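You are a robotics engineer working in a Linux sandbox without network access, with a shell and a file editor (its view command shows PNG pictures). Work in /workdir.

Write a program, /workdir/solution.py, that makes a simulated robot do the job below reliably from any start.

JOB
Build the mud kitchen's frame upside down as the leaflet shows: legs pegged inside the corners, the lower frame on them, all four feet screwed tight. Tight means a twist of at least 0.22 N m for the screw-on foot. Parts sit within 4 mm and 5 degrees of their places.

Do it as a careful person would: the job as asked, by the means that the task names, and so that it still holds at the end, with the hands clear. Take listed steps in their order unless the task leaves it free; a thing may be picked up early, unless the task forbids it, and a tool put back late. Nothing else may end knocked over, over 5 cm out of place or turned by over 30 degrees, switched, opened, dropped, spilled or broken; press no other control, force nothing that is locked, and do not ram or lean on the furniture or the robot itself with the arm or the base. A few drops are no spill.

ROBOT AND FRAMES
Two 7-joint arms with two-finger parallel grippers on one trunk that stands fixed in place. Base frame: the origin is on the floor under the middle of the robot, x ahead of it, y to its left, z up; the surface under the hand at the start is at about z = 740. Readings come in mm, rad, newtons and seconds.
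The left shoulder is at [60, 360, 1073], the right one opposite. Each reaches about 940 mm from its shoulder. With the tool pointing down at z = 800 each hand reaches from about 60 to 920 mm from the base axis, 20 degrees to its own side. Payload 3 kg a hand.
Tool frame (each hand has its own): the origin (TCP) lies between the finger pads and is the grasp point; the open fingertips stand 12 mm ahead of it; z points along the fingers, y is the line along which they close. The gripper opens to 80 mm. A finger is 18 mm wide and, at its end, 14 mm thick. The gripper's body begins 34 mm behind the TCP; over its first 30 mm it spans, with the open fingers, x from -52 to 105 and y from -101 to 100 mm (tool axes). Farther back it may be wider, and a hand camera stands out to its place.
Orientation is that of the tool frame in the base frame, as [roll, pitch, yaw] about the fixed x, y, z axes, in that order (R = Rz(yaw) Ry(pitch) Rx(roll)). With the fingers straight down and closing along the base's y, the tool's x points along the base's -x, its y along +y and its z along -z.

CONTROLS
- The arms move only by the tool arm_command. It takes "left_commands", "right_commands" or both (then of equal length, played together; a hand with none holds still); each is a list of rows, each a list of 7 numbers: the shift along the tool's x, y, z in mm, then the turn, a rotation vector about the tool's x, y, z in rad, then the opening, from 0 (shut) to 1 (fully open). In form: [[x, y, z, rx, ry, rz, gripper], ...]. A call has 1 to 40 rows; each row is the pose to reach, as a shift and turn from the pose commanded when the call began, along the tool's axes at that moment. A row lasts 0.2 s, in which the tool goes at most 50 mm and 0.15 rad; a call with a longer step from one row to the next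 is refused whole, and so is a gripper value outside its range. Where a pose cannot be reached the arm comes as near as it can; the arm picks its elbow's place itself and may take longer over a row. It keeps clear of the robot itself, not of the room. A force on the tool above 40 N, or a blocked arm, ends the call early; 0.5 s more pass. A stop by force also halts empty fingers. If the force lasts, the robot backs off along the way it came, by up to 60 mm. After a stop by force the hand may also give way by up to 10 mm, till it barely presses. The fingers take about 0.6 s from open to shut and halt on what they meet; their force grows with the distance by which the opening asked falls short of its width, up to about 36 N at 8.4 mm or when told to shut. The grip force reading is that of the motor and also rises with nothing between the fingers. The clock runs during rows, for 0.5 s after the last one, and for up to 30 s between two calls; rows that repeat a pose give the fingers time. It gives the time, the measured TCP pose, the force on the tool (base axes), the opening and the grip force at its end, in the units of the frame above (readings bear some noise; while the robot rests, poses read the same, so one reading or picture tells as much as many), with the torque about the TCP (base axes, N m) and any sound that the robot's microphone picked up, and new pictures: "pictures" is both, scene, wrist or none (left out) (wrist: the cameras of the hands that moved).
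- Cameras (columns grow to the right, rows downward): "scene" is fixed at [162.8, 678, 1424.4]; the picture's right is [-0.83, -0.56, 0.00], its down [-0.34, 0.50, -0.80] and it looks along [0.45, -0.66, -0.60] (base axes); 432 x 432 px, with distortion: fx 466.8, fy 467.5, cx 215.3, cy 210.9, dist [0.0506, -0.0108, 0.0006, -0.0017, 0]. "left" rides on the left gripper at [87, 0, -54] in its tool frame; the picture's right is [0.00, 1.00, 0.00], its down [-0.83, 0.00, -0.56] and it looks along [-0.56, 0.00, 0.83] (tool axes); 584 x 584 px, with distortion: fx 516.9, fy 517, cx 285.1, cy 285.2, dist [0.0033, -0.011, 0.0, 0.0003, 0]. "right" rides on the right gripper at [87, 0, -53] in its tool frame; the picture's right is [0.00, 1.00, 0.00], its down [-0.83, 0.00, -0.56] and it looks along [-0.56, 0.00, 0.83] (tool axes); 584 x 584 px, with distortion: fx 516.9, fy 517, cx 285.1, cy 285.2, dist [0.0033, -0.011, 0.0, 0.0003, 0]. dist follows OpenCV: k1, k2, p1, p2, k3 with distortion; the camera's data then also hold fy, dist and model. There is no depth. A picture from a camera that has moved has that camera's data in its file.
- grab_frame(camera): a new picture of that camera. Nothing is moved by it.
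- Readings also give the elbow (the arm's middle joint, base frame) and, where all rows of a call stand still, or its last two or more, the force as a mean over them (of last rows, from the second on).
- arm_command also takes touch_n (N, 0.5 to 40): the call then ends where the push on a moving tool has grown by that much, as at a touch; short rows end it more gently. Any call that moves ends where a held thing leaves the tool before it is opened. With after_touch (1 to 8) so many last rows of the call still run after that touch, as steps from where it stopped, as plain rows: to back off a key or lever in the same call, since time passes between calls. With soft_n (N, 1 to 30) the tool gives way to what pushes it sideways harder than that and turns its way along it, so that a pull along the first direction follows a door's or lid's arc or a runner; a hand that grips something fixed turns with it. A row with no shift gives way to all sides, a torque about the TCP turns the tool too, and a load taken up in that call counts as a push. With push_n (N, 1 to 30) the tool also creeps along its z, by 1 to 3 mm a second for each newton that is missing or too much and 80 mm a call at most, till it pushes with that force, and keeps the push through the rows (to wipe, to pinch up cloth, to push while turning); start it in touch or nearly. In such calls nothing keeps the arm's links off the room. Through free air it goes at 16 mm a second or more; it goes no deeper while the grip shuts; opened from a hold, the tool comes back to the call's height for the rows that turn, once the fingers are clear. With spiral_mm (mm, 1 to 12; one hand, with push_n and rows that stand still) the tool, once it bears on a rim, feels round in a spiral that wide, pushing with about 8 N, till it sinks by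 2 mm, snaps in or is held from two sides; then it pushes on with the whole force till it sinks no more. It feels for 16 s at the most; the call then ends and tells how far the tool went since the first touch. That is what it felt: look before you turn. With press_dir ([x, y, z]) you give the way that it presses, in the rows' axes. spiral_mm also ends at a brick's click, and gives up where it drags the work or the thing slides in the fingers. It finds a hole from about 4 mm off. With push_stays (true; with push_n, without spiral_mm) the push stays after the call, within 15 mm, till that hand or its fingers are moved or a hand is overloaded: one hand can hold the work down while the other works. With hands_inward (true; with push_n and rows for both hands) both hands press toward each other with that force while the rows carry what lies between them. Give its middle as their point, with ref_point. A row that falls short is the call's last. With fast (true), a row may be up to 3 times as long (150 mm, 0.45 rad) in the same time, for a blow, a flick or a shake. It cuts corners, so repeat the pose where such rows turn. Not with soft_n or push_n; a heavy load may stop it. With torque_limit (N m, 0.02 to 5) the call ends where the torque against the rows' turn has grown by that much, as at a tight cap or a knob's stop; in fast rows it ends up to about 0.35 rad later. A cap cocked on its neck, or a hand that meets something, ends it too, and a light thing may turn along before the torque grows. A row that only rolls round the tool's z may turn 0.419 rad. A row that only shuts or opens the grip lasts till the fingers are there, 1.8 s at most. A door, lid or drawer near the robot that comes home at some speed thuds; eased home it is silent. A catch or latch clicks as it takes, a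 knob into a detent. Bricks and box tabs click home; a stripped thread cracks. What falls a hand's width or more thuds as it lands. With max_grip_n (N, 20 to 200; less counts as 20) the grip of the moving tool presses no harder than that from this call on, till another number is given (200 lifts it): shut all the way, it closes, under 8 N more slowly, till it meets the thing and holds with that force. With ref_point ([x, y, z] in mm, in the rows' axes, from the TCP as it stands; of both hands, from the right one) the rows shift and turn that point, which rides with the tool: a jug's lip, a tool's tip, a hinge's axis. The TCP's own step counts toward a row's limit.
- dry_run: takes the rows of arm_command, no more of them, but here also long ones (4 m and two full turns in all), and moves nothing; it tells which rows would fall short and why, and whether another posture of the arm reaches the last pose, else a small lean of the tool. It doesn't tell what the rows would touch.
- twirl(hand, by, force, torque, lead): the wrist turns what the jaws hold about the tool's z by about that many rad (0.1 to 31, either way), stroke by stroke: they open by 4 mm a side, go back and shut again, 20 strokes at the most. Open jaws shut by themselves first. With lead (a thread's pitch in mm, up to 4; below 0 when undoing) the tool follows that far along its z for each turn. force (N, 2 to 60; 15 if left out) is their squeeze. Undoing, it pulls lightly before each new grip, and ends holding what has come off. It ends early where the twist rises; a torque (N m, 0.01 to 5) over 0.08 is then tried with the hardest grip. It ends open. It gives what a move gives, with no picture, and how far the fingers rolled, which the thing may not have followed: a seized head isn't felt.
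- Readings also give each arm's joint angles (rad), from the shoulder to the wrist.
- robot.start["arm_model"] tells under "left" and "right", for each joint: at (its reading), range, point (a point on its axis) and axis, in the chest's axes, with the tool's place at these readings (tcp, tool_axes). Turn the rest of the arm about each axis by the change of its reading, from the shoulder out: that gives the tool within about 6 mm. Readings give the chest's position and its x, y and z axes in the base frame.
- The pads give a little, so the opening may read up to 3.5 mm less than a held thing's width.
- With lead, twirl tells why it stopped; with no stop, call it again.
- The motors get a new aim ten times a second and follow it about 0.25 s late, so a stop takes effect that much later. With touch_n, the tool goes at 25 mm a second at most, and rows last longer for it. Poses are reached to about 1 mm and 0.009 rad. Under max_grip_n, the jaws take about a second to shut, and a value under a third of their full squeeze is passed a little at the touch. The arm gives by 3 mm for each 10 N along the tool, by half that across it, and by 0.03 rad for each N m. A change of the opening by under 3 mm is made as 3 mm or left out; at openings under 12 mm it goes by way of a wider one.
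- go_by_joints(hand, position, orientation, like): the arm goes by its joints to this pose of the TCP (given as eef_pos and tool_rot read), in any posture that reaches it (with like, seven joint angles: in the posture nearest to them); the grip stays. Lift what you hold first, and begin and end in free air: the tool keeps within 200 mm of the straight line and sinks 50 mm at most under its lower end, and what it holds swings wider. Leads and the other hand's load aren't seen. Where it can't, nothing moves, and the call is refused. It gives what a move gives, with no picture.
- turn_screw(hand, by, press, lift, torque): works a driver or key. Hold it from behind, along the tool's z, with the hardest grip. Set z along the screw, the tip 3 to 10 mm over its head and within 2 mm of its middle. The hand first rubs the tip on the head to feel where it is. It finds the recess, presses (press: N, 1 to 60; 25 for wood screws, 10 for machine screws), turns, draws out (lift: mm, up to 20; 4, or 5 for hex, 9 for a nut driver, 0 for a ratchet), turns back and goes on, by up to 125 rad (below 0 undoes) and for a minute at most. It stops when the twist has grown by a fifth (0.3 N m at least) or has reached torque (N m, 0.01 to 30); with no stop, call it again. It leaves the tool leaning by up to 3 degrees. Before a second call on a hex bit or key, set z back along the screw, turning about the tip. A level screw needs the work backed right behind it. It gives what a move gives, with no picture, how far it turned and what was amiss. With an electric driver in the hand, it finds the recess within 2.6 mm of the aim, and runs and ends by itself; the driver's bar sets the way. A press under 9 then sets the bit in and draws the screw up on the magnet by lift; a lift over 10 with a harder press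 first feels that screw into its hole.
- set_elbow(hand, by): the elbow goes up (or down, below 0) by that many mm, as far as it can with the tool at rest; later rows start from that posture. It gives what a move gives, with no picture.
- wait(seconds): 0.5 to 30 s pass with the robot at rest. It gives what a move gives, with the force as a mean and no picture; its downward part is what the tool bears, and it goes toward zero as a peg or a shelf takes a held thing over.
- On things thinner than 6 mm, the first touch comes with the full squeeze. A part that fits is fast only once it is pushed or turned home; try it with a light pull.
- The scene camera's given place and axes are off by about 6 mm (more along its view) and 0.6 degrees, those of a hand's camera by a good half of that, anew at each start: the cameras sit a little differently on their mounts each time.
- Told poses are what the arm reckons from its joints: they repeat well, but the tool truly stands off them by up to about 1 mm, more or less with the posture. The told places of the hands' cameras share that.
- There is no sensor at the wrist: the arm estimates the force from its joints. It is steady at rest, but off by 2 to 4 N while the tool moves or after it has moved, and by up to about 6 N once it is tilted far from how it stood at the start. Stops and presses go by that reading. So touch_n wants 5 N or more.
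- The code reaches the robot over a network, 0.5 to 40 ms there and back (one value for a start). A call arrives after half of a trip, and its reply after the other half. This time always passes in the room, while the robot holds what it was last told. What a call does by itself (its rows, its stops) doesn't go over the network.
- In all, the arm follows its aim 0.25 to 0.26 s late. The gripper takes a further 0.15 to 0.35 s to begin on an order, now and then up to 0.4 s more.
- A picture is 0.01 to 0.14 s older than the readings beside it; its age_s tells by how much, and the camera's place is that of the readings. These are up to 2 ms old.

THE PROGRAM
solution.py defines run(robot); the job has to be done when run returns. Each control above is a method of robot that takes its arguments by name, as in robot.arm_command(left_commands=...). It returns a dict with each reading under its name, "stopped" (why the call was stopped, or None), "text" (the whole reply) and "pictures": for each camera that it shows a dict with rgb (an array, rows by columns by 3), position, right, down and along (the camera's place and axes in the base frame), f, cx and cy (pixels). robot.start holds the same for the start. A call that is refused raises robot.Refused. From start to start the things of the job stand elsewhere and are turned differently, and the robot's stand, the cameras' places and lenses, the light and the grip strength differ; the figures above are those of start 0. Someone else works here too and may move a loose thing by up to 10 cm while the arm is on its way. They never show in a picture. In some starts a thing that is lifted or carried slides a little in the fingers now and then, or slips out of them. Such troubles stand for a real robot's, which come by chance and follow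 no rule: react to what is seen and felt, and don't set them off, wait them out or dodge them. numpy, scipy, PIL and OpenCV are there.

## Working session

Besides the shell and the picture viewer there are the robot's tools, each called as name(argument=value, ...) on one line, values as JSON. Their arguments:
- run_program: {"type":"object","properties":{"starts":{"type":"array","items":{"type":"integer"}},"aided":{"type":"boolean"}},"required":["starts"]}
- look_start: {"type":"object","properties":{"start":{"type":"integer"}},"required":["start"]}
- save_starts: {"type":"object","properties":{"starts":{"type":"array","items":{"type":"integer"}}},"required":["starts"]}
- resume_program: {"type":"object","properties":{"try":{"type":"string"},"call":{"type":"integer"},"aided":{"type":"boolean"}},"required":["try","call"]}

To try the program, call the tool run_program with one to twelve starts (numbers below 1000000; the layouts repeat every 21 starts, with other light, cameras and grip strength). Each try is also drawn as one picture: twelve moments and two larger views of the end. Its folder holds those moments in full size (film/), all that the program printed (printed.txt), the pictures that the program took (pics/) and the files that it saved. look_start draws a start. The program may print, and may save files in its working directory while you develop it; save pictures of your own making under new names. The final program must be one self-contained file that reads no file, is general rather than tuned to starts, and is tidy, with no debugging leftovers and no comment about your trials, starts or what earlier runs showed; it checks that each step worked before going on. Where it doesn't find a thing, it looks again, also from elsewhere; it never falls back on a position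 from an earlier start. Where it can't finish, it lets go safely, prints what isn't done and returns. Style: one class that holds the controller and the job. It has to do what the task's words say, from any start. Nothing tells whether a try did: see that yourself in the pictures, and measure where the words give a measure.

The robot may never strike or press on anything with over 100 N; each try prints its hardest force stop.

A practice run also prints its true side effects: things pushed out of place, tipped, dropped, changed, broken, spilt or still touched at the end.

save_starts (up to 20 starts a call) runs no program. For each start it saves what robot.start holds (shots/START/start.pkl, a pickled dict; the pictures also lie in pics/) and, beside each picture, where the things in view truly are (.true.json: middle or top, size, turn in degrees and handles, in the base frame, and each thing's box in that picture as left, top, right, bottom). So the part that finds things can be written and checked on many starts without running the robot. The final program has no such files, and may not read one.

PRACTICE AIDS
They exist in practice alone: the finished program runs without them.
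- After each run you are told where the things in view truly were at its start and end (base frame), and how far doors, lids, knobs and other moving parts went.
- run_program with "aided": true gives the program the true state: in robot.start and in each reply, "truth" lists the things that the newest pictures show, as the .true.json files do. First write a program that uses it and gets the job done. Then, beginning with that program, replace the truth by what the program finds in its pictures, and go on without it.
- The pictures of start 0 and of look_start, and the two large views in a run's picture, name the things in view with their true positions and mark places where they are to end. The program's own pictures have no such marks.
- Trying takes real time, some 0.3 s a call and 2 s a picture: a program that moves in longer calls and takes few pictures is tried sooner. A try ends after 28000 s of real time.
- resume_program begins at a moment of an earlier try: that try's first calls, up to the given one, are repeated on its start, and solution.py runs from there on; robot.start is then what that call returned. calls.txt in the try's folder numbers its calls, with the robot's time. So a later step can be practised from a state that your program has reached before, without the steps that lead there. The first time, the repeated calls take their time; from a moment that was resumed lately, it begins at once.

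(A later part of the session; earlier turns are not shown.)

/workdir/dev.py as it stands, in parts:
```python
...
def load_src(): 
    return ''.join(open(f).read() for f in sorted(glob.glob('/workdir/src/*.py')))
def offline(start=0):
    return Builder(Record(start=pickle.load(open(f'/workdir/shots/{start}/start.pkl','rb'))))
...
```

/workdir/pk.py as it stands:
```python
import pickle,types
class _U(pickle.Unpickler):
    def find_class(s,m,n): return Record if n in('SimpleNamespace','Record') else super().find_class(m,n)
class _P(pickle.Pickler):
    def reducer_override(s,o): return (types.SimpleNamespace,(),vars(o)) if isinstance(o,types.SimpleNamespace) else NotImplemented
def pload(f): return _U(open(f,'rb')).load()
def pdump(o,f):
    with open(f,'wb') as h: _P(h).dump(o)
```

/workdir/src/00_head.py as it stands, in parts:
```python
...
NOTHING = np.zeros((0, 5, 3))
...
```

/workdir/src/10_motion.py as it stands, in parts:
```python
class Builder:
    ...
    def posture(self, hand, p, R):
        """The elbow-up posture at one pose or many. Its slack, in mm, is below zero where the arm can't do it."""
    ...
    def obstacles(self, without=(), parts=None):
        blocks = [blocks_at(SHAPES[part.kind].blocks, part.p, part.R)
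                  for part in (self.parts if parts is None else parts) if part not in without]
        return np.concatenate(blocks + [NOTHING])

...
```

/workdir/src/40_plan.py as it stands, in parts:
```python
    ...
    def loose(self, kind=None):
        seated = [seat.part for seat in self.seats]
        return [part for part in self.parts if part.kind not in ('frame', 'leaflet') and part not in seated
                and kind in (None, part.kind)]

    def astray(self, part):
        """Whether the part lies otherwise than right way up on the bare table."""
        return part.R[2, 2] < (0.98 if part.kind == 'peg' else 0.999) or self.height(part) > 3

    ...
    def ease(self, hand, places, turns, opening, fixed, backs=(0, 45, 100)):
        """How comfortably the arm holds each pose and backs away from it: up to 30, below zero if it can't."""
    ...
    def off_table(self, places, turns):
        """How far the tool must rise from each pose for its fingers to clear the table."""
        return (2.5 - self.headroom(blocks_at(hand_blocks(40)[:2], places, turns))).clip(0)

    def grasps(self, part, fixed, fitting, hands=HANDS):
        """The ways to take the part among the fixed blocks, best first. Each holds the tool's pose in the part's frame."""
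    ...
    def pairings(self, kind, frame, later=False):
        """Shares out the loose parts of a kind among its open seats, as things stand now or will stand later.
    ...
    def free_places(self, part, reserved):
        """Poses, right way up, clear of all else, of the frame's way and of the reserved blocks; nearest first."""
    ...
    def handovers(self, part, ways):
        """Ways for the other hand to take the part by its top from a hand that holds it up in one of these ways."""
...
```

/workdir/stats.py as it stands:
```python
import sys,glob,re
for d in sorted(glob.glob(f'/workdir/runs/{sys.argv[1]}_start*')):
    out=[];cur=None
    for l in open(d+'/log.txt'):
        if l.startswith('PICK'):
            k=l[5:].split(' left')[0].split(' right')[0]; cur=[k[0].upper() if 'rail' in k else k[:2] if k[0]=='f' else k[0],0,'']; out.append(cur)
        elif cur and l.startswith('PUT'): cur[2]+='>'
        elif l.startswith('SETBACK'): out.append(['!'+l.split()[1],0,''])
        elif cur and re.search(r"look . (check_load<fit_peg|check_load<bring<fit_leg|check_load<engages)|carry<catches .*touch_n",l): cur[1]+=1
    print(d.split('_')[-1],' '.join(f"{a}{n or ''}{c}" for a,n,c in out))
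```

run_program(starts=[54,55,56,57], aided=true)

```text
start 54: the program ran to its end; ended at 1295 s after 754 calls; force stops 0; side effects: none; picture: runs/030_start54/film.png
truly, at the start (base frame, mm): upturned top frame middle [595.0, -13.0, 773.0], turned -66.0 degrees; pine leg middle [777.0, 368.0, 839.0], turned -143.0 degrees; red locking peg middle [484.0, 270.0, 751.0], turned -28.0 degrees; pine leg middle [832.0, 13.0, 839.0], turned -19.0 degrees; red locking peg middle [445.0, -299.0, 751.0], turned -12.0 degrees; pine leg middle [870.0, -300.0, 839.0], turned -105.0 degrees; red locking peg middle [548.0, -293.0, 751.0], turned -12.0 degrees; pine leg middle [799.0, 299.0, 839.0], turned 169.0 degrees; red locking peg middle [573.0, 275.0, 751.0], turned -7.0 degrees; long lower rail middle [598.0, 471.0, 749.0], turned 10.0 degrees; short lower rail middle [581.0, 373.0, 749.0], turned -11.0 degrees; long lower rail middle [823.0, -523.0, 749.0], turned -160.0 degrees; short lower rail middle [638.0, -377.0, 749.0], turned -5.0 degrees; screw-on foot middle [829.0, 72.0, 750.0], turned 89.0 degrees; screw-on foot middle [651.0, -301.0, 750.0], turned -127.0 degrees; screw-on foot middle [823.0, -409.0, 750.0], turned 37.0 degrees
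truly, at the end (base frame, mm): upturned top frame middle [601.0, 0.0, 773.0], turned -91.0 degrees; pine leg middle [514.0, 150.0, 850.0], turned 88.0 degrees; red locking peg middle [515.0, 168.0, 780.0], turned 8.0 degrees; pine leg middle [510.0, -147.0, 849.0], turned -93.0 degrees; red locking peg middle [511.0, -165.0, 780.0], turned 171.0 degrees; pine leg middle [687.0, -149.0, 849.0], turned -93.0 degrees; red locking peg middle [688.0, -167.0, 780.0], turned 171.0 degrees; pine leg middle [691.0, 148.0, 850.0], turned -93.0 degrees; red locking peg middle [692.0, 165.0, 780.0], turned 7.0 degrees; long lower rail middle [513.0, 2.0, 929.0], turned 89.0 degrees; short lower rail middle [603.0, 149.0, 929.0], turned -1.0 degrees; long lower rail middle [689.0, 0.0, 929.0], turned -90.0 degrees; short lower rail middle [599.0, -147.0, 929.0], turned -1.0 degrees; screw-on foot middle [691.0, 148.0, 948.0], turned -172.0 degrees; screw-on foot middle [510.0, -147.0, 948.0], turned 66.0 degrees; screw-on foot middle [687.0, -149.0, 948.0], turned -128.0 degrees
setback: the leg isn't between the fingers as it should be
setback: the short rail isn't between the fingers as it should be
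done
seated 16 clock 1294 real 2232

start 55: the program ran to its end; ended at 3098 s after 1522 calls; force stops 0; side effects: fr leg1 on the floor; picture: runs/030_start55/film.png
truly, at the start (base frame, mm): upturned top frame middle [625.0, 50.0, 773.0], turned -90.0 degrees; pine leg middle [806.0, 195.0, 839.0], turned -98.0 degrees; pine leg middle [796.0, -12.0, 839.0], turned -157.0 degrees; red locking peg middle [460.0, -193.0, 751.0], turned -10.0 degrees; pine leg middle [700.0, -223.0, 839.0], turned 75.0 degrees; red locking peg middle [636.0, -204.0, 751.0], turned 10.0 degrees; pine leg middle [712.0, 267.0, 839.0], turned -42.0 degrees; red locking peg middle [452.0, 225.0, 751.0], turned -18.0 degrees; long lower rail middle [673.0, 512.0, 749.0], turned -16.0 degrees; short lower rail middle [708.0, 388.0, 749.0], turned 11.0 degrees; long lower rail middle [618.0, -383.0, 749.0], turned -3.0 degrees; short lower rail middle [565.0, -322.0, 749.0], turned 1.0 degrees; screw-on foot middle [824.0, 87.0, 750.0], turned 6.0 degrees; screw-on foot middle [840.0, -198.0, 750.0], turned -39.0 degrees; screw-on foot middle [821.0, -92.0, 750.0], turned -102.0 degrees; screw-on foot middle [445.0, 78.0, 750.0], turned -5.0 degrees
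truly, at the end (base frame, mm): upturned top frame middle [625.0, 50.0, 773.0], turned -90.0 degrees; pine leg middle [714.0, 198.0, 849.0], turned -90.0 degrees; red locking peg middle [474.0, 369.0, 751.0], turned 3.0 degrees; pine leg middle [227.0, -220.0, 15.0], turned 0.0 degrees; red locking peg middle [460.0, -193.0, 751.0], turned -10.0 degrees; pine leg middle [714.0, -99.0, 849.0], turned 90.0 degrees; red locking peg middle [636.0, -204.0, 751.0], turned 10.0 degrees; pine leg middle [536.0, 198.0, 849.0], turned -90.0 degrees; red locking peg middle [449.0, 256.0, 751.0], turned -5.0 degrees; long lower rail middle [608.0, 514.0, 749.0], turned -16.0 degrees; short lower rail middle [708.0, 388.0, 749.0], turned 11.0 degrees; long lower rail middle [618.0, -383.0, 749.0], turned -3.0 degrees; short lower rail middle [565.0, -323.0, 749.0], turned 0.0 degrees; screw-on foot middle [571.0, 450.0, 750.0], turned 6.0 degrees; screw-on foot middle [808.0, -270.0, 750.0], turned -39.0 degrees; screw-on foot middle [718.0, -270.0, 750.0], turned 138.0 degrees
setback: the leg isn't between the fingers as it should be
setback: the leg isn't between the fingers as it should be
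setback: a leg is missing
setback: a leg is missing
setback: a leg is missing
setback: a leg is missing
setback: a leg is missing
setback: a leg is missing
setback: a leg is missing
setback: a leg is missing
setback: a leg is missing
setback: a leg is missing
setback: a leg is missing
setback: a leg is missing
setback: a leg is missing
not done: 1 of 4 for 'leg', 4 of 4 for 'peg', 2 of 2 for 'long rail', 2 of 2 for 'short rail', 4 of 4 for 'foot'
seated 3 clock 3098 real 3597

start 56: the program ran to its end; ended at 1140 s after 693 calls; force stops 0; side effects: none; picture: runs/030_start56/film.png
truly, at the start (base frame, mm): upturned top frame middle [620.0, -64.0, 773.0], turned -84.0 degrees; pine leg middle [819.0, 94.0, 839.0], turned 19.0 degrees; red locking peg middle [477.0, 238.0, 751.0], turned -35.0 degrees; pine leg middle [805.0, -311.0, 839.0], turned 101.0 degrees; red locking peg middle [488.0, -332.0, 751.0], turned -15.0 degrees; pine leg middle [938.0, -305.0, 839.0], turned -131.0 degrees; red locking peg middle [611.0, -331.0, 751.0], turned -21.0 degrees; pine leg middle [809.0, 175.0, 839.0], turned -88.0 degrees; red locking peg middle [590.0, 223.0, 751.0], turned -18.0 degrees; long lower rail middle [610.0, 379.0, 749.0], turned -1.0 degrees; short lower rail middle [676.0, 313.0, 749.0], turned 3.0 degrees; long lower rail middle [574.0, -560.0, 749.0], turned 28.0 degrees; short lower rail middle [543.0, -405.0, 749.0], turned 180.0 degrees; screw-on foot middle [638.0, 486.0, 750.0], turned 115.0 degrees; screw-on foot middle [816.0, -199.0, 750.0], turned -132.0 degrees; screw-on foot middle [687.0, -305.0, 750.0], turned -127.0 degrees
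truly, at the end (base frame, mm): upturned top frame middle [600.0, -58.0, 773.0], turned -100.0 degrees; pine leg middle [713.0, 73.0, 850.0], turned -102.0 degrees; red locking peg middle [542.0, 122.0, 780.0], turned 161.0 degrees; pine leg middle [487.0, -188.0, 850.0], turned 78.0 degrees; red locking peg middle [485.0, -206.0, 780.0], turned 162.0 degrees; pine leg middle [662.0, -219.0, 850.0], turned 78.0 degrees; red locking peg middle [658.0, -237.0, 780.0], turned -1.0 degrees; pine leg middle [539.0, 104.0, 849.0], turned -102.0 degrees; red locking peg middle [717.0, 91.0, 780.0], turned -1.0 degrees; short lower rail middle [626.0, 88.0, 929.0], turned -10.0 degrees; long lower rail middle [688.0, -72.0, 929.0], turned 80.0 degrees; short lower rail middle [574.0, -203.0, 929.0], turned 170.0 degrees; screw-on foot middle [713.0, 74.0, 948.0], turned 132.0 degrees; screw-on foot middle [662.0, -219.0, 948.0], turned 42.0 degrees; screw-on foot middle [539.0, 104.0, 948.0], turned 176.0 degrees
done
seated 16 clock 1140 real 2397

start 57: the program ran to its end; ended at 1173 s after 785 calls; force stops 0; side effects: none; picture: runs/030_start57/film.png
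truly, at the start (base frame, mm): upturned top frame middle [633.0, -114.0, 773.0], turned -94.0 degrees; pine leg middle [555.0, 334.0, 839.0], turned -81.0 degrees; red locking peg middle [465.0, 186.0, 751.0], turned 5.0 degrees; pine leg middle [725.0, -342.0, 839.0], turned 163.0 degrees; red locking peg middle [459.0, -420.0, 751.0], turned -11.0 degrees; pine leg middle [834.0, -382.0, 839.0], turned -118.0 degrees; red locking peg middle [503.0, -360.0, 751.0], turned -10.0 degrees; pine leg middle [804.0, 61.0, 839.0], turned -168.0 degrees; red locking peg middle [558.0, 135.0, 751.0], turned -4.0 degrees; long lower rail middle [820.0, 332.0, 749.0], turned 2.0 degrees; short lower rail middle [669.0, 231.0, 749.0], turned 167.0 degrees; long lower rail middle [639.0, -542.0, 749.0], turned 179.0 degrees; short lower rail middle [589.0, -651.0, 749.0], turned 29.0 degrees; screw-on foot middle [847.0, 217.0, 750.0], turned 89.0 degrees; screw-on foot middle [739.0, -466.0, 750.0], turned 94.0 degrees; screw-on foot middle [694.0, 128.0, 750.0], turned -115.0 degrees
truly, at the end (base frame, mm): 
setback: the peg doesn't find its hole
setback: the long rail isn't between the fingers as it should be
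setback: no long rail can be taken
setback: no long rail can be taken
setback: no long rail can be taken
setback: no long rail can be taken
setback: no long rail can be taken
setback: no long rail can be taken
setback: no long rail can be taken
setback: no long rail can be taken
setback: no long rail can be taken
setback: no long rail can be taken
setback: no long rail can be taken
setback: no long rail can be taken
setback: no long rail can be taken
not done: 1 of 2 for 'long rail', 2 of 2 for 'short rail', 4 of 4 for 'foot'
seated 9 clock 1173 real 1280
```

```bash
cd /workdir; python3 stats.py 030; grep -n "SETBACK\|LOOSE.*up \[[^]]*\]" runs/030_start55/log.txt | grep -v "up \[ *-\?0\. \+-\?0\. \+1\. *\]" | head -20
```

```text
start54 fo> fr> l> fo> l1 l1 l !144 l1 l1 p1 p1 p1 p1 L2 L2 S2 S !412 S2 fo1 fo1 fo1 fo1
start55 p> l> fo> l> fo> l> fo> l1 l !167 l1 l1 l !247 !346 !444 !542 !640 !738 !836 !934 !1032 !1130 !1228 !1326 !1424 !1522
start56 l> fo> l> fo> fr> l1 l1 l1 l1 p1 p1 p1 p1 L2 L2 S2 S2 fo1 fo1 fo1 fo1
start57 fo> fo> l1 l1 l1 l1 p1 p1 p1 p6> !257 p1 L !335 L2 !400 !433 !465 !497 !529 !561 !593 !625 !657 !689 !721 !753 !785
266:SETBACK 167 the leg isn't between the fingers as it should be fit_next>pick>pick>check_load>check_grip
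318:   LOOSE long rail [607.81 513.59 748.51] up [0.   0.02 1.  ] q0.79
392:SETBACK 247 the leg isn't between the fingers as it should be fit_next>fit_leg>bring>go>check_grip
504:   LOOSE long rail [608.05 513.73 748.81] up [0.   0.02 1.  ] q0.86
506:SETBACK 346 a leg is missing fit_next
617:   LOOSE long rail [608.16 513.63 748.84] up [-0.    0.02  1.  ] q0.85
619:SETBACK 444 a leg is missing fit_next
730:   LOOSE long rail [608.05 513.83 748.71] up [-0.    0.02  1.  ] q0.85
732:SETBACK 542 a leg is missing fit_next
842:   LOOSE long rail [608.21 513.67 748.89] up [0.   0.02 1.  ] q0.85
845:SETBACK 640 a leg is missing fit_next
955:   LOOSE long rail [608.12 513.71 748.77] up [-0.    0.02  1.  ] q0.86
958:SETBACK 738 a leg is missing fit_next
1068:   LOOSE long rail [607.98 513.67 748.72] up [-0.    0.02  1.  ] q0.88
1071:SETBACK 836 a leg is missing fit_next
1181:   LOOSE long rail [607.86 513.71 748.92] up [-0.    0.02  1.  ] q0.88
1184:SETBACK 934 a leg is missing fit_next
1293:   LOOSE long rail [608.08 513.85 748.74] up [-0.    0.02  1.  ] q0.83
1297:SETBACK 1032 a leg is missing fit_next
1406:   LOOSE long rail [607.96 513.52 748.92] up [-0.    0.02  1.  ] q0.89
```

```bash
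cd /workdir; for s in 54 55 57; do echo == $s; grep -n -B7 "^SETBACK" runs/030_start$s/log.txt | grep -v "STATE\|LOOSE\|^--" | cut -c1-230 | head -22; done
```

```text
== 54
225- #139 look r hover<pick<pick
226-    fit leg [ 779.7  -151.15  740.  ] d[ 0.04 -2.27  0.01] r[ 0.    0.01 -1.15] q0.86 n162
227- #140 247s go<pick r n2 p[779.0, -150.2, 949.7] F[0.3, 1.0, 3.1] w49.9 q[ 0.5  0.8 -0.3  1.2  0.2  1.1 -2.6]    
228- #141 248s pick<pick r n2 p[779.4, -151.2, 928.4] F[-1.0, 0.4, 2.1] w49.9 q[ 0.5  0.8 -0.3  1.3  0.2  1.1 -2.6]    
229- #142 250s pick<pick r n2 p[778.8, -150.7, 908.6] F[1.3, 0.2, 3.9] w49.9 q[ 0.5  0.8 -0.3  1.3  0.2  1.1 -2.6] {'touch_n': 12}   
230- #143 251s set_jaws<pick r n1 p[778.7, -150.6, 908.5] F[1.2, 0.2, 3.9] w29.6 q[ 0.5  0.8 -0.3  1.3  0.2  1.1 -2.6] {'max_grip_n': 200}   
231- #144 252s pick<pick r n3 p[779.2, -151.2, 939.9] F[1.5, 3.1, -1.1] w6.6 q[ 0.5  0.8 -0.3  1.2  0.2  1.1 -2.6]   STOP row 3 (right hand): the held thing left the tool; the commanded pose is now the measured one 
232:SETBACK 144 the leg isn't between the fingers as it should be fit_next>pick>pick>check_load>check_grip
664- #407 638s go<hover r n14 p[585.1, -373.9, 865.4] F[-1.4, 3.1, 1.9] w41.3 q[ 0.7  0.4 -0.7  2.3  0.4  0.6 -0.3]    
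665- #408 look r hover<pick<pick
666-    fit short rail [ 637.99 -376.89  748.9 ] d[-0.17  0.49  0.04] r[-0.   -0.01  0.11] q0.98 n154
667- #409 640s go<pick r n2 p[609.9, -375.3, 796.1] F[1.5, 0.1, 1.6] w41.3 q[ 0.6  0.6 -0.6  2.2  0.6  0.6 -0.4]    
668- #410 641s pick<pick r n2 p[610.1, -373.6, 776.4] F[-0.7, 1.6, 2.6] w41.3 q[ 0.6  0.6 -0.5  2.2  0.7  0.5 -0.4]    
669- #411 642s pick<pick r n3 p[609.8, -374.6, 754.9] F[0.3, 1.7, 1.1] w41.3 q[ 0.5  0.7 -0.5  2.1  0.7  0.5 -0.4] {'touch_n': 12}   
670- #412 643s set_jaws<pick r n1 p[609.9, -374.7, 754.9] F[0.3, 1.5, 0.9] w0.0 q[ 0.5  0.7 -0.5  2.1  0.7  0.5 -0.4] {'max_grip_n': 200}   
671:SETBACK 412 the short rail isn't between the fingers as it should be fit_next>pick>pick>check_grip
== 55
259- #162 look l hover<pick<pick
260-    fit leg [712.54 266.43 739.91] d[-0.15 -0.07 -0.01] r[ 0.02  0.01 -0.57] q0.84 n147
261- #163 258s go<pick l n2 p[712.8, 266.7, 948.2] F[2.4, -0.2, 0.5] w49.9 q[ 0.1  0.5  0.   1.8 -0.   0.9  1. ]    
262- #164 259s pick<pick l n2 p[713.0, 267.4, 927.6] F[0.7, 0.2, 0.8] w49.9 q[ 0.1  0.5  0.   1.8 -0.   0.9  1. ]    
263- #165 260s pick<pick l n2 p[712.9, 266.5, 907.5] F[0.4, -1.3, 0.2] w49.9 q[ 0.1  0.5  0.   1.8 -0.   0.9  1. ] {'touch_n': 12}   
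264- #166 262s set_jaws<pick l n1 p[712.9, 266.4, 907.5] F[0.4, -1.4, 0.1] w30.0 q[ 0.1  0.5  0.   1.8 -0.   0.8  1. ] {'max_grip_n': 200}   
265- #167 263s pick<pick l n3 p[712.3, 266.7, 939.6] F[-0.1, 1.3, -1.6] w0.0 q[ 0.1  0.5  0.   1.8 -0.   0.9  1. ]   STOP row 3 (left hand): the held thing left the tool; the commanded pose is now the measured one 
266:SETBACK 167 the leg isn't between the fingers as it should be fit_next>pick>pick>check_load>check_grip
385- #243 399s pick<pick r n3 p[569.2, -209.7, 908.9] F[0.5, 2.5, 0.1] w49.9 q[-0.   0.2  0.3  2.3 -0.1  0.7 -0.1] {'touch_n': 12}   
386- #244 401s set_jaws<pick r n1 p[569.3, -209.6, 909.0] F[0.6, 1.8, 0.4] w29.8 q[-0.   0.2  0.3  2.3 -0.1  0.7 -0.1] {'max_grip_n': 200}   
387- #245 402s pick<pick r n3 p[569.1, -209.5, 941.0] F[0.1, 0.7, -1.7] w29.8 q[-0.   0.1  0.3  2.3 -0.1  0.7 -0.1]    
388- #246 look r check_load<pick<pick
389-    fit leg [ 570.51 -209.04  771.86] d[ 0.82  0.13 -0.08] r[ 0.12  0.27 -0.01] q0.98 n121
390-    fit leg [ 570.55 -209.01  771.72] d[ 0.86  0.16 -0.22] r[0.12 0.27 0.02] q0.99 n123
391- #247 404s go<bring r n15 p[553.6, -172.9, 1025.7] F[0.3, 0.7, -0.9] w0.0 q[ 0.   0.   0.4  2.2 -0.1  1.  -0.3]   STOP row 6 (right hand): the held thing left the tool; the commanded pose is now the measured one SOUND [('heard
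392:SETBACK 247 the leg isn't between the fingers as it should be fit_next>fit_leg>bring>go>check_grip
506:SETBACK 346 a leg is missing fit_next
619:SETBACK 444 a leg is missing fit_next
732:SETBACK 542 a leg is missing fit_next
845:SETBACK 640 a leg is missing fit_next
958:SETBACK 738 a leg is missing fit_next
1071:SETBACK 836 a leg is missing fit_next
== 57
432- #254 392s carry<fit_peg l n2 p[745.1, 125.0, 791.7] F[-1.2, 0.0, 2.7] w21.1 q[ 0.2  0.9  0.   1.5  0.7  0.8 -1.9]    
433- #255 393s carry<fit_peg l n5 p[744.4, 119.9, 791.9] F[-0.1, -1.8, 2.3] w21.1 q[ 0.3  0.9  0.   1.5  0.7  0.8 -1.9] {'touch_n': 6}  STOP row 4 (left hand): F changed by as much as was asked; the commanded pose now lies on the 
434- #256 look l check_load<fit_peg<fit_next
435-    fit peg [742.2  103.79 785.01] d[-0.06  0.01  0.  ] r[ 0. -0. -0.] q1.00 n30
436-    fit peg [742.19 103.07 787.05] d[-0.07 -0.71  2.03] r[-4.49  0.54  0.09] q0.58 n33
437-    fit frame [ 632.11 -123.99  739.85] d[ 0.33 -1.37  0.01] r[0.   0.   0.06] q0.80 n20
438- #257 394s carry<fit_peg l n2 p[746.2, 135.0, 791.5] F[0.7, -1.9, 2.4] w21.1 q[ 0.2  0.9  0.   1.5  0.7  0.8 -1.9]    
439:SETBACK 257 the peg doesn't find its hole fit_next>fit_peg
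547- #331 504s pick<pick r n2 p[551.3, -539.8, 755.2] F[-1.0, -1.2, 1.0] w42.2 q[ 0.8  1.1 -1.1  2.2  1.4  0.9 -1.2] {'touch_n': 12}   
548- #332 506s set_jaws<pick r n1 p[551.2, -540.3, 756.7] F[-0.7, -1.3, 0.7] w29.6 q[ 0.8  1.1 -1.1  2.2  1.4  0.9 -1.2] {'max_grip_n': 200}   
549- #333 507s pick<pick r n3 p[552.0, -539.8, 787.8] F[-0.6, 0.4, -0.1] w29.6 q[ 0.8  1.  -1.1  2.2  1.3  0.9 -1.1]    
550- #334 look r check_load<pick<pick
551-    fit long rail [ 640.57 -542.13  780.03] d[-0.07 -0.63 -0.02] r[ 0.01 -0.25  0.03] q0.95 n55
552-    fit long rail [ 640.58 -542.09  779.96] d[-0.06 -0.59 -0.09] r[ 0.18 -0.23  0.05] q0.77 n57
553- #335 508s go<bring r n18 p[551.6, -540.1, 922.6] F[-0.4, -0.5, 0.3] w0.0 q[ 1.   0.9 -1.5  2.2  1.   1.1 -1. ]   STOP row 4 (right hand): the held thing left the tool; the commanded pose is now the measured one 
554:SETBACK 335 the long rail isn't between the fingers as it should be fit_next>fit_rail>bring>go>check_grip
642- #399 603s look_at<inspect l n3 p[544.6, -41.2, 1110.9] F[-1.2, 1.9, 1.2] w79.6 q[ 0.5  0.2  0.2  1.7 -0.1  1.3 -0.8]    
643- #400 look l look_at<inspect<inspect
644-    fit frame [ 632.69 -121.59  739.74] d[ 0.43  0.38 -0.  ] r[-0.   -0.    0.04] q0.95 n189
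645-    fit long rail [ 545.5  -112.83  928.15] d[ 0.95  0.64 -0.59] r[-0.17 -0.23  0.25] q0.83 n152
646-INSPECT long rail [  0.   88.5 189. ] [ 0.73 -0.89 -0.59]
648:SETBACK 400 no long rail can be taken fit_next
```

```bash
cd /workdir; grep -n "LOOSE" runs/030_start57/log.txt | tail -8; sed -n 391p runs/030_start55/log.txt; sed -n 372,392p runs/030_start55/log.txt | cut -c1-200; sed -n 385,440p runs/030_start57/log.txt | cut -c1-200 | grep -v "^    fit peg" | head -60
```

```text
1109:   LOOSE long rail [ 626.7  -515.72  748.9 ] up [ 0. -0. -1.] q0.93
1145:   LOOSE short rail [669.6  231.36 747.56] up [-0. -0.  1.] q0.83
1146:   LOOSE foot [ 739.63 -467.18  740.12] up [-0.  0.  1.] q0.80
1147:   LOOSE foot [ 446.93 -101.33  740.09] up [0. 0. 1.] q0.85
1148:   LOOSE foot [808.18 241.13 739.78] up [-0.  0.  1.] q0.84
1149:   LOOSE foot [808.55 182.87 739.85] up [-0.  0.  1.] q0.85
1150:   LOOSE long rail [ 625.91 -515.97  748.85] up [ 0. -0. -1.] q0.74
1151:   LOOSE short rail [ 588.45 -651.39  749.04] up [-0. -0.  1.] q0.61
 #247 404s go<bring r n15 p[553.6, -172.9, 1025.7] F[0.3, 0.7, -0.9] w0.0 q[ 0.   0.   0.4  2.2 -0.1  1.  -0.3]   STOP row 6 (right hand): the held thing left the tool; the commanded pose is now the measured one SOUND [('heard', 'thud')]
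STATE 236
 #237 394s look_at<inspect r n3 p[644.4, -98.8, 1048.6] F[-1.0, 2.1, -0.5] w79.9 q[ 0.1  0.3  0.4  1.7 -0.1  1.1  0.5]    
 #238 look r look_at<inspect<inspect
    fit frame [626.7   49.88 739.88] d[-0.22  0.21  0.02] r[-0.   -0.    0.07] q0.97 n119
    fit leg [714.26 -98.76 749.68] d[-1.25 -0.32 -0.25] r[ 0.02  0.72 -0.19] q0.86 n120
INSPECT leg [-148.5  -88.5   10. ] [-0.32  1.25 -0.25]
STATE 238
PICK leg right [ 570.33 -209.05  739.96] tilt 0 ease 30
 #239 396s go<hover r n4 p[545.9, -218.9, 1017.8] F[-1.0, 2.6, -0.7] w49.9 q[-0.  -0.1  0.3  2.3  0.   0.9 -0.2]    
 #240 look r hover<pick<pick
    fit leg [ 569.89 -209.27  739.94] d[-0.44 -0.22 -0.02] r[-0.02 -0.03 -0.17] q0.90 n169
 #241 397s go<pick r n2 p[567.9, -209.0, 948.5] F[-0.4, 1.2, 0.6] w49.9 q[-0.   0.1  0.3  2.3 -0.1  0.8 -0.1]    
 #242 398s pick<pick r n2 p[568.4, -209.3, 928.6] F[0.8, 0.2, -1.5] w49.9 q[-0.   0.2  0.3  2.3 -0.1  0.7 -0.1]    
 #243 399s pick<pick r n3 p[569.2, -209.7, 908.9] F[0.5, 2.5, 0.1] w49.9 q[-0.   0.2  0.3  2.3 -0.1  0.7 -0.1] {'touch_n': 12}   
 #244 401s set_jaws<pick r n1 p[569.3, -209.6, 909.0] F[0.6, 1.8, 0.4] w29.8 q[-0.   0.2  0.3  2.3 -0.1  0.7 -0.1] {'max_grip_n': 200}   
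 #245 402s pick<pick r n3 p[569.1, -209.5, 941.0] F[0.1, 0.7, -1.7] w29.8 q[-0.   0.1  0.3  2.3 -0.1  0.7 -0.1]    
 #246 look r check_load<pick<pick
    fit leg [ 570.51 -209.04  771.86] d[ 0.82  0.13 -0.08] r[ 0.12  0.27 -0.01] q0.98 n121
    fit leg [ 570.55 -209.01  771.72] d[ 0.86  0.16 -0.22] r[0.12 0.27 0.02] q0.99 n123
 #247 404s go<bring r n15 p[553.6, -172.9, 1025.7] F[0.3, 0.7, -0.9] w0.0 q[ 0.   0.   0.4  2.2 -0.1  1.  -0.3]   STOP row 6 (right hand): the held thing left the tool; the commanded pose is now the m
SETBACK 247 the leg isn't between the fingers as it should be fit_next>fit_leg>bring>go>check_grip
    fit frame [ 633.49 -118.04  739.76] d[ 0.23 -3.95  0.01] r[ 0.   -0.   -0.27] q1.00 n19
 #229 371s carry<fit_peg l n2 p[741.7, 143.6, 788.7] F[0.0, -1.5, 2.2] w21.1 q[ 0.2  0.9 -0.   1.5  0.7  0.8 -1.9]    
 #230 372s go<bring l n2 p[741.4, 142.1, 856.5] F[-0.2, -0.7, 2.2] w21.1 q[ 0.2  0.8 -0.   1.5  0.7  0.9 -1.9]    
 #231 look l check_load<bring<fit_peg
    fit frame [ 633.02 -115.45  739.71] d[-0.47  2.59 -0.05] r[-0.01  0.    0.08] q0.87 n142
 #232 373s carry<fit_peg l n3 p[742.4, 146.2, 785.0] F[-1.0, -0.9, 4.6] w21.1 q[ 0.2  0.9 -0.   1.5  0.7  0.8 -1.9]    
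 #233 374s carry<fit_peg l n2 p[740.6, 133.8, 783.1] F[-0.3, 0.0, 2.9] w21.1 q[ 0.2  0.9 -0.   1.5  0.7  0.8 -1.9]    
 #234 376s carry<fit_peg l n5 p[739.7, 126.5, 783.5] F[0.0, -0.2, 2.5] w21.1 q[ 0.3  0.9 -0.   1.5  0.7  0.8 -1.9] {'touch_n': 6}  STOP row 5 (left hand): F changed by as much as was asked; the comman
 #235 look l check_load<fit_peg<fit_next
    fit frame [ 633.74 -122.    739.73] d[ 0.72 -6.54  0.03] r[ 0.01 -0.   -0.28] q1.00 n18
 #236 377s carry<fit_peg l n2 p[742.9, 139.0, 784.2] F[-0.1, -1.5, 2.1] w21.1 q[ 0.2  0.9 -0.   1.5  0.7  0.8 -1.9]    
 #237 378s go<bring l n2 p[743.2, 138.7, 856.6] F[0.0, 0.1, 2.8] w21.1 q[ 0.2  0.8 -0.   1.5  0.7  0.9 -1.9]    
 #238 look l check_load<bring<fit_peg
    fit frame [ 631.96 -117.26  739.73] d[-1.78  4.73 -0.01] r[-0.02  0.01 -0.14] q0.96 n159
 #239 379s carry<fit_peg l n3 p[739.9, 141.9, 787.9] F[-1.5, -1.4, 3.0] w21.1 q[ 0.2  0.9  0.   1.5  0.7  0.8 -1.9]    
 #240 380s carry<fit_peg l n1 p[739.1, 133.3, 788.2] F[-0.5, -0.5, 2.1] w21.1 q[ 0.2  0.9  0.   1.5  0.7  0.8 -1.9]    
 #241 382s carry<fit_peg l n6 p[739.5, 124.5, 788.3] F[-0.4, 0.5, 3.8] w21.1 q[ 0.2  0.9  0.   1.5  0.7  0.8 -1.9] {'touch_n': 6}  STOP row 6 (left hand): F changed by as much as was asked; the comman
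 #242 look l check_load<fit_peg<fit_next
    fit frame [ 633.11 -121.56  739.74] d[ 1.15 -4.3   0.02] r[ 0.   -0.   -0.23] q1.00 n19
 #243 382s carry<fit_peg l n2 p[741.9, 138.8, 788.2] F[0.5, -1.7, 2.9] w21.1 q[ 0.2  0.9  0.   1.5  0.7  0.8 -1.9]    
 #244 384s go<bring l n2 p[743.6, 138.9, 855.5] F[-0.4, -1.5, 2.8] w21.1 q[ 0.2  0.8 -0.   1.5  0.7  0.9 -1.9]    
 #245 look l check_load<bring<fit_peg
    fit frame [ 633.13 -117.69  739.74] d[ 0.02  3.87 -0.01] r[-0.01  0.01  0.26] q0.81 n136
 #246 385s carry<fit_peg l n3 p[746.3, 141.4, 788.8] F[0.5, -0.2, 4.1] w21.1 q[ 0.2  0.9  0.   1.5  0.7  0.8 -1.9]    
 #247 386s carry<fit_peg l n2 p[745.0, 132.6, 787.5] F[-0.1, 0.1, 4.0] w21.1 q[ 0.2  0.9  0.   1.5  0.7  0.8 -1.9]    
 #248 388s carry<fit_peg l n6 p[744.3, 121.8, 787.8] F[0.3, -1.6, 2.3] w21.1 q[ 0.3  0.9  0.   1.5  0.7  0.8 -1.9] {'touch_n': 6}  STOP row 6 (left hand): F changed by as much as was asked; the comman
 #249 look l check_load<fit_peg<fit_next
    fit frame [ 633.47 -123.79  739.76] d[ 0.34 -6.1   0.02] r[ 0.01 -0.   -0.34] q1.00 n19
 #250 388s carry<fit_peg l n2 p[747.2, 135.8, 787.8] F[-0.1, -1.1, 2.5] w21.1 q[ 0.2  0.9  0.   1.4  0.7  0.8 -1.9]    
 #251 390s go<bring l n2 p[744.9, 136.0, 856.5] F[-0.8, -1.1, 3.2] w21.1 q[ 0.2  0.8 -0.   1.5  0.7  0.9 -1.9]    
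 #252 look l check_load<bring<fit_peg
    fit frame [ 631.78 -122.62  739.84] d[-1.69  1.16  0.08] r[ 0.    0.01 -0.53] q0.82 n134
 #253 391s carry<fit_peg l n3 p[746.5, 136.6, 791.5] F[-0.3, -0.4, 3.4] w21.1 q[ 0.2  0.9  0.   1.5  0.7  0.8 -1.9]    
 #254 392s carry<fit_peg l n2 p[745.1, 125.0, 791.7] F[-1.2, 0.0, 2.7] w21.1 q[ 0.2  0.9  0.   1.5  0.7  0.8 -1.9]    
 #255 393s carry<fit_peg l n5 p[744.4, 119.9, 791.9] F[-0.1, -1.8, 2.3] w21.1 q[ 0.3  0.9  0.   1.5  0.7  0.8 -1.9] {'touch_n': 6}  STOP row 4 (left hand): F changed by as much as was asked; the comma
 #256 look l check_load<fit_peg<fit_next
    fit frame [ 632.11 -123.99  739.85] d[ 0.33 -1.37  0.01] r[0.   0.   0.06] q0.80 n20
 #257 394s carry<fit_peg l n2 p[746.2, 135.0, 791.5] F[0.7, -1.9, 2.4] w21.1 q[ 0.2  0.9  0.   1.5  0.7  0.8 -1.9]    
SETBACK 257 the peg doesn't find its hole fit_next>fit_peg
STATE 257
```

View /workdir/runs/030_start57/film.png

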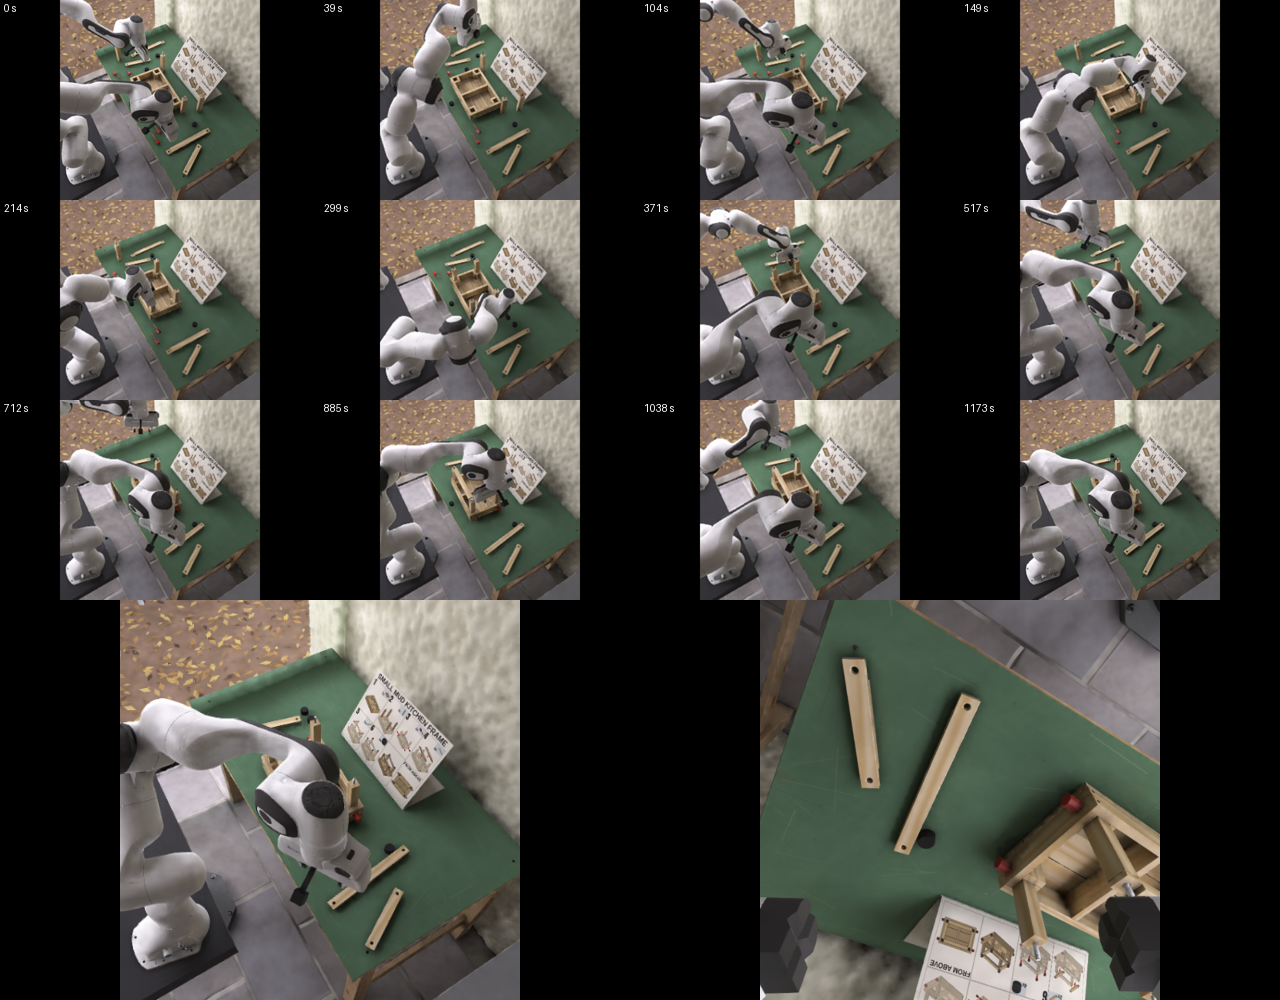

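```bash
cd /workdir; ls runs/030_start57/s0*.pkl | tail -22 | tr '\n' ' '; cat > tmp/st.py <<'EOF'
exec(open('/workdir/dev.py').read()); exec(load_src())
def state(run,n):
    j=offline(0); vars(j).update(pload(glob.glob(f'/workdir/runs/0{run}')[0]+f'/s{int(n):04d}.pkl')); j.unseen=NOTHING
    return j
EOF
cat > tmp/q1.py <<'EOF'
exec(open('/workdir/tmp/st.py').read())
j=state('30_start57',433)
for p in j.loose():
    if j.astray(p):
        ways=j.grasps(p,j.obstacles([p]),False); H=j.handovers(p,ways); print(p.kind,p.p,len(ways),len(H))
        places,turns=j.free_places(p,NOTHING); fixed=j.obstacles([p]); print(len(places),'free',(places[:,1]>0).sum())
        for w in H:
            tp,tt=places+turns@w.p,turns@w.R; po=j.posture(w.hand,tp,tt)
            a=po.slack>20; b=a&(np.abs(po.twist-w.twist)<2.5); near=np.flatnonzero(b)
            e=j.ease(w.hand,tp[near],tt[near],42,fixed)
            print('  ',w.first.p,w.hand,w.p,w.R[:,2],'twist %.1f'%w.twist,a.sum(),b.sum(),(j.off_table(tp[near],tt[near])<2).sum() if len(near) else 0,(e>15).sum())
print([(q.part.p,q.hands,q.way) for q in j.pairings('long rail',j.frame)])
EOF
python3 tmp/q1.py
```

```text
runs/030_start57/s0201.pkl runs/030_start57/s0207.pkl runs/030_start57/s0257.pkl runs/030_start57/s0300.pkl runs/030_start57/s0317.pkl runs/030_start57/s0323.pkl runs/030_start57/s0335.pkl runs/030_start57/s0371.pkl runs/030_start57/s0398.pkl runs/030_start57/s0400.pkl runs/030_start57/s0433.pkl runs/030_start57/s0465.pkl runs/030_start57/s0497.pkl runs/030_start57/s0529.pkl runs/030_start57/s0561.pkl runs/030_start57/s0593.pkl runs/030_start57/s0625.pkl runs/030_start57/s0657.pkl runs/030_start57/s0689.pkl runs/030_start57/s0721.pkl runs/030_start57/s0753.pkl runs/030_start57/s0785.pkl long rail [ 626.96 -515.42  748.9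 ] 32 3
420 free 226
   [ 0.01 -0.   -5.71] left [40.5  0.   4. ] [ 0.26 -0.   -0.97] twist 2.4 161 123 0 113
   [-40.49  -0.    -5.84] left [0. 0. 4.] [-0.26  0.   -0.97] twist -1.4 164 107 0 98
   [40.5  -0.   -5.59] left [0. 0. 4.] [ 0.26  0.   -0.97] twist -0.9 164 108 0 99
[(array([ 626.96, -515.42,  748.9 ]), ['right'], None)]
```

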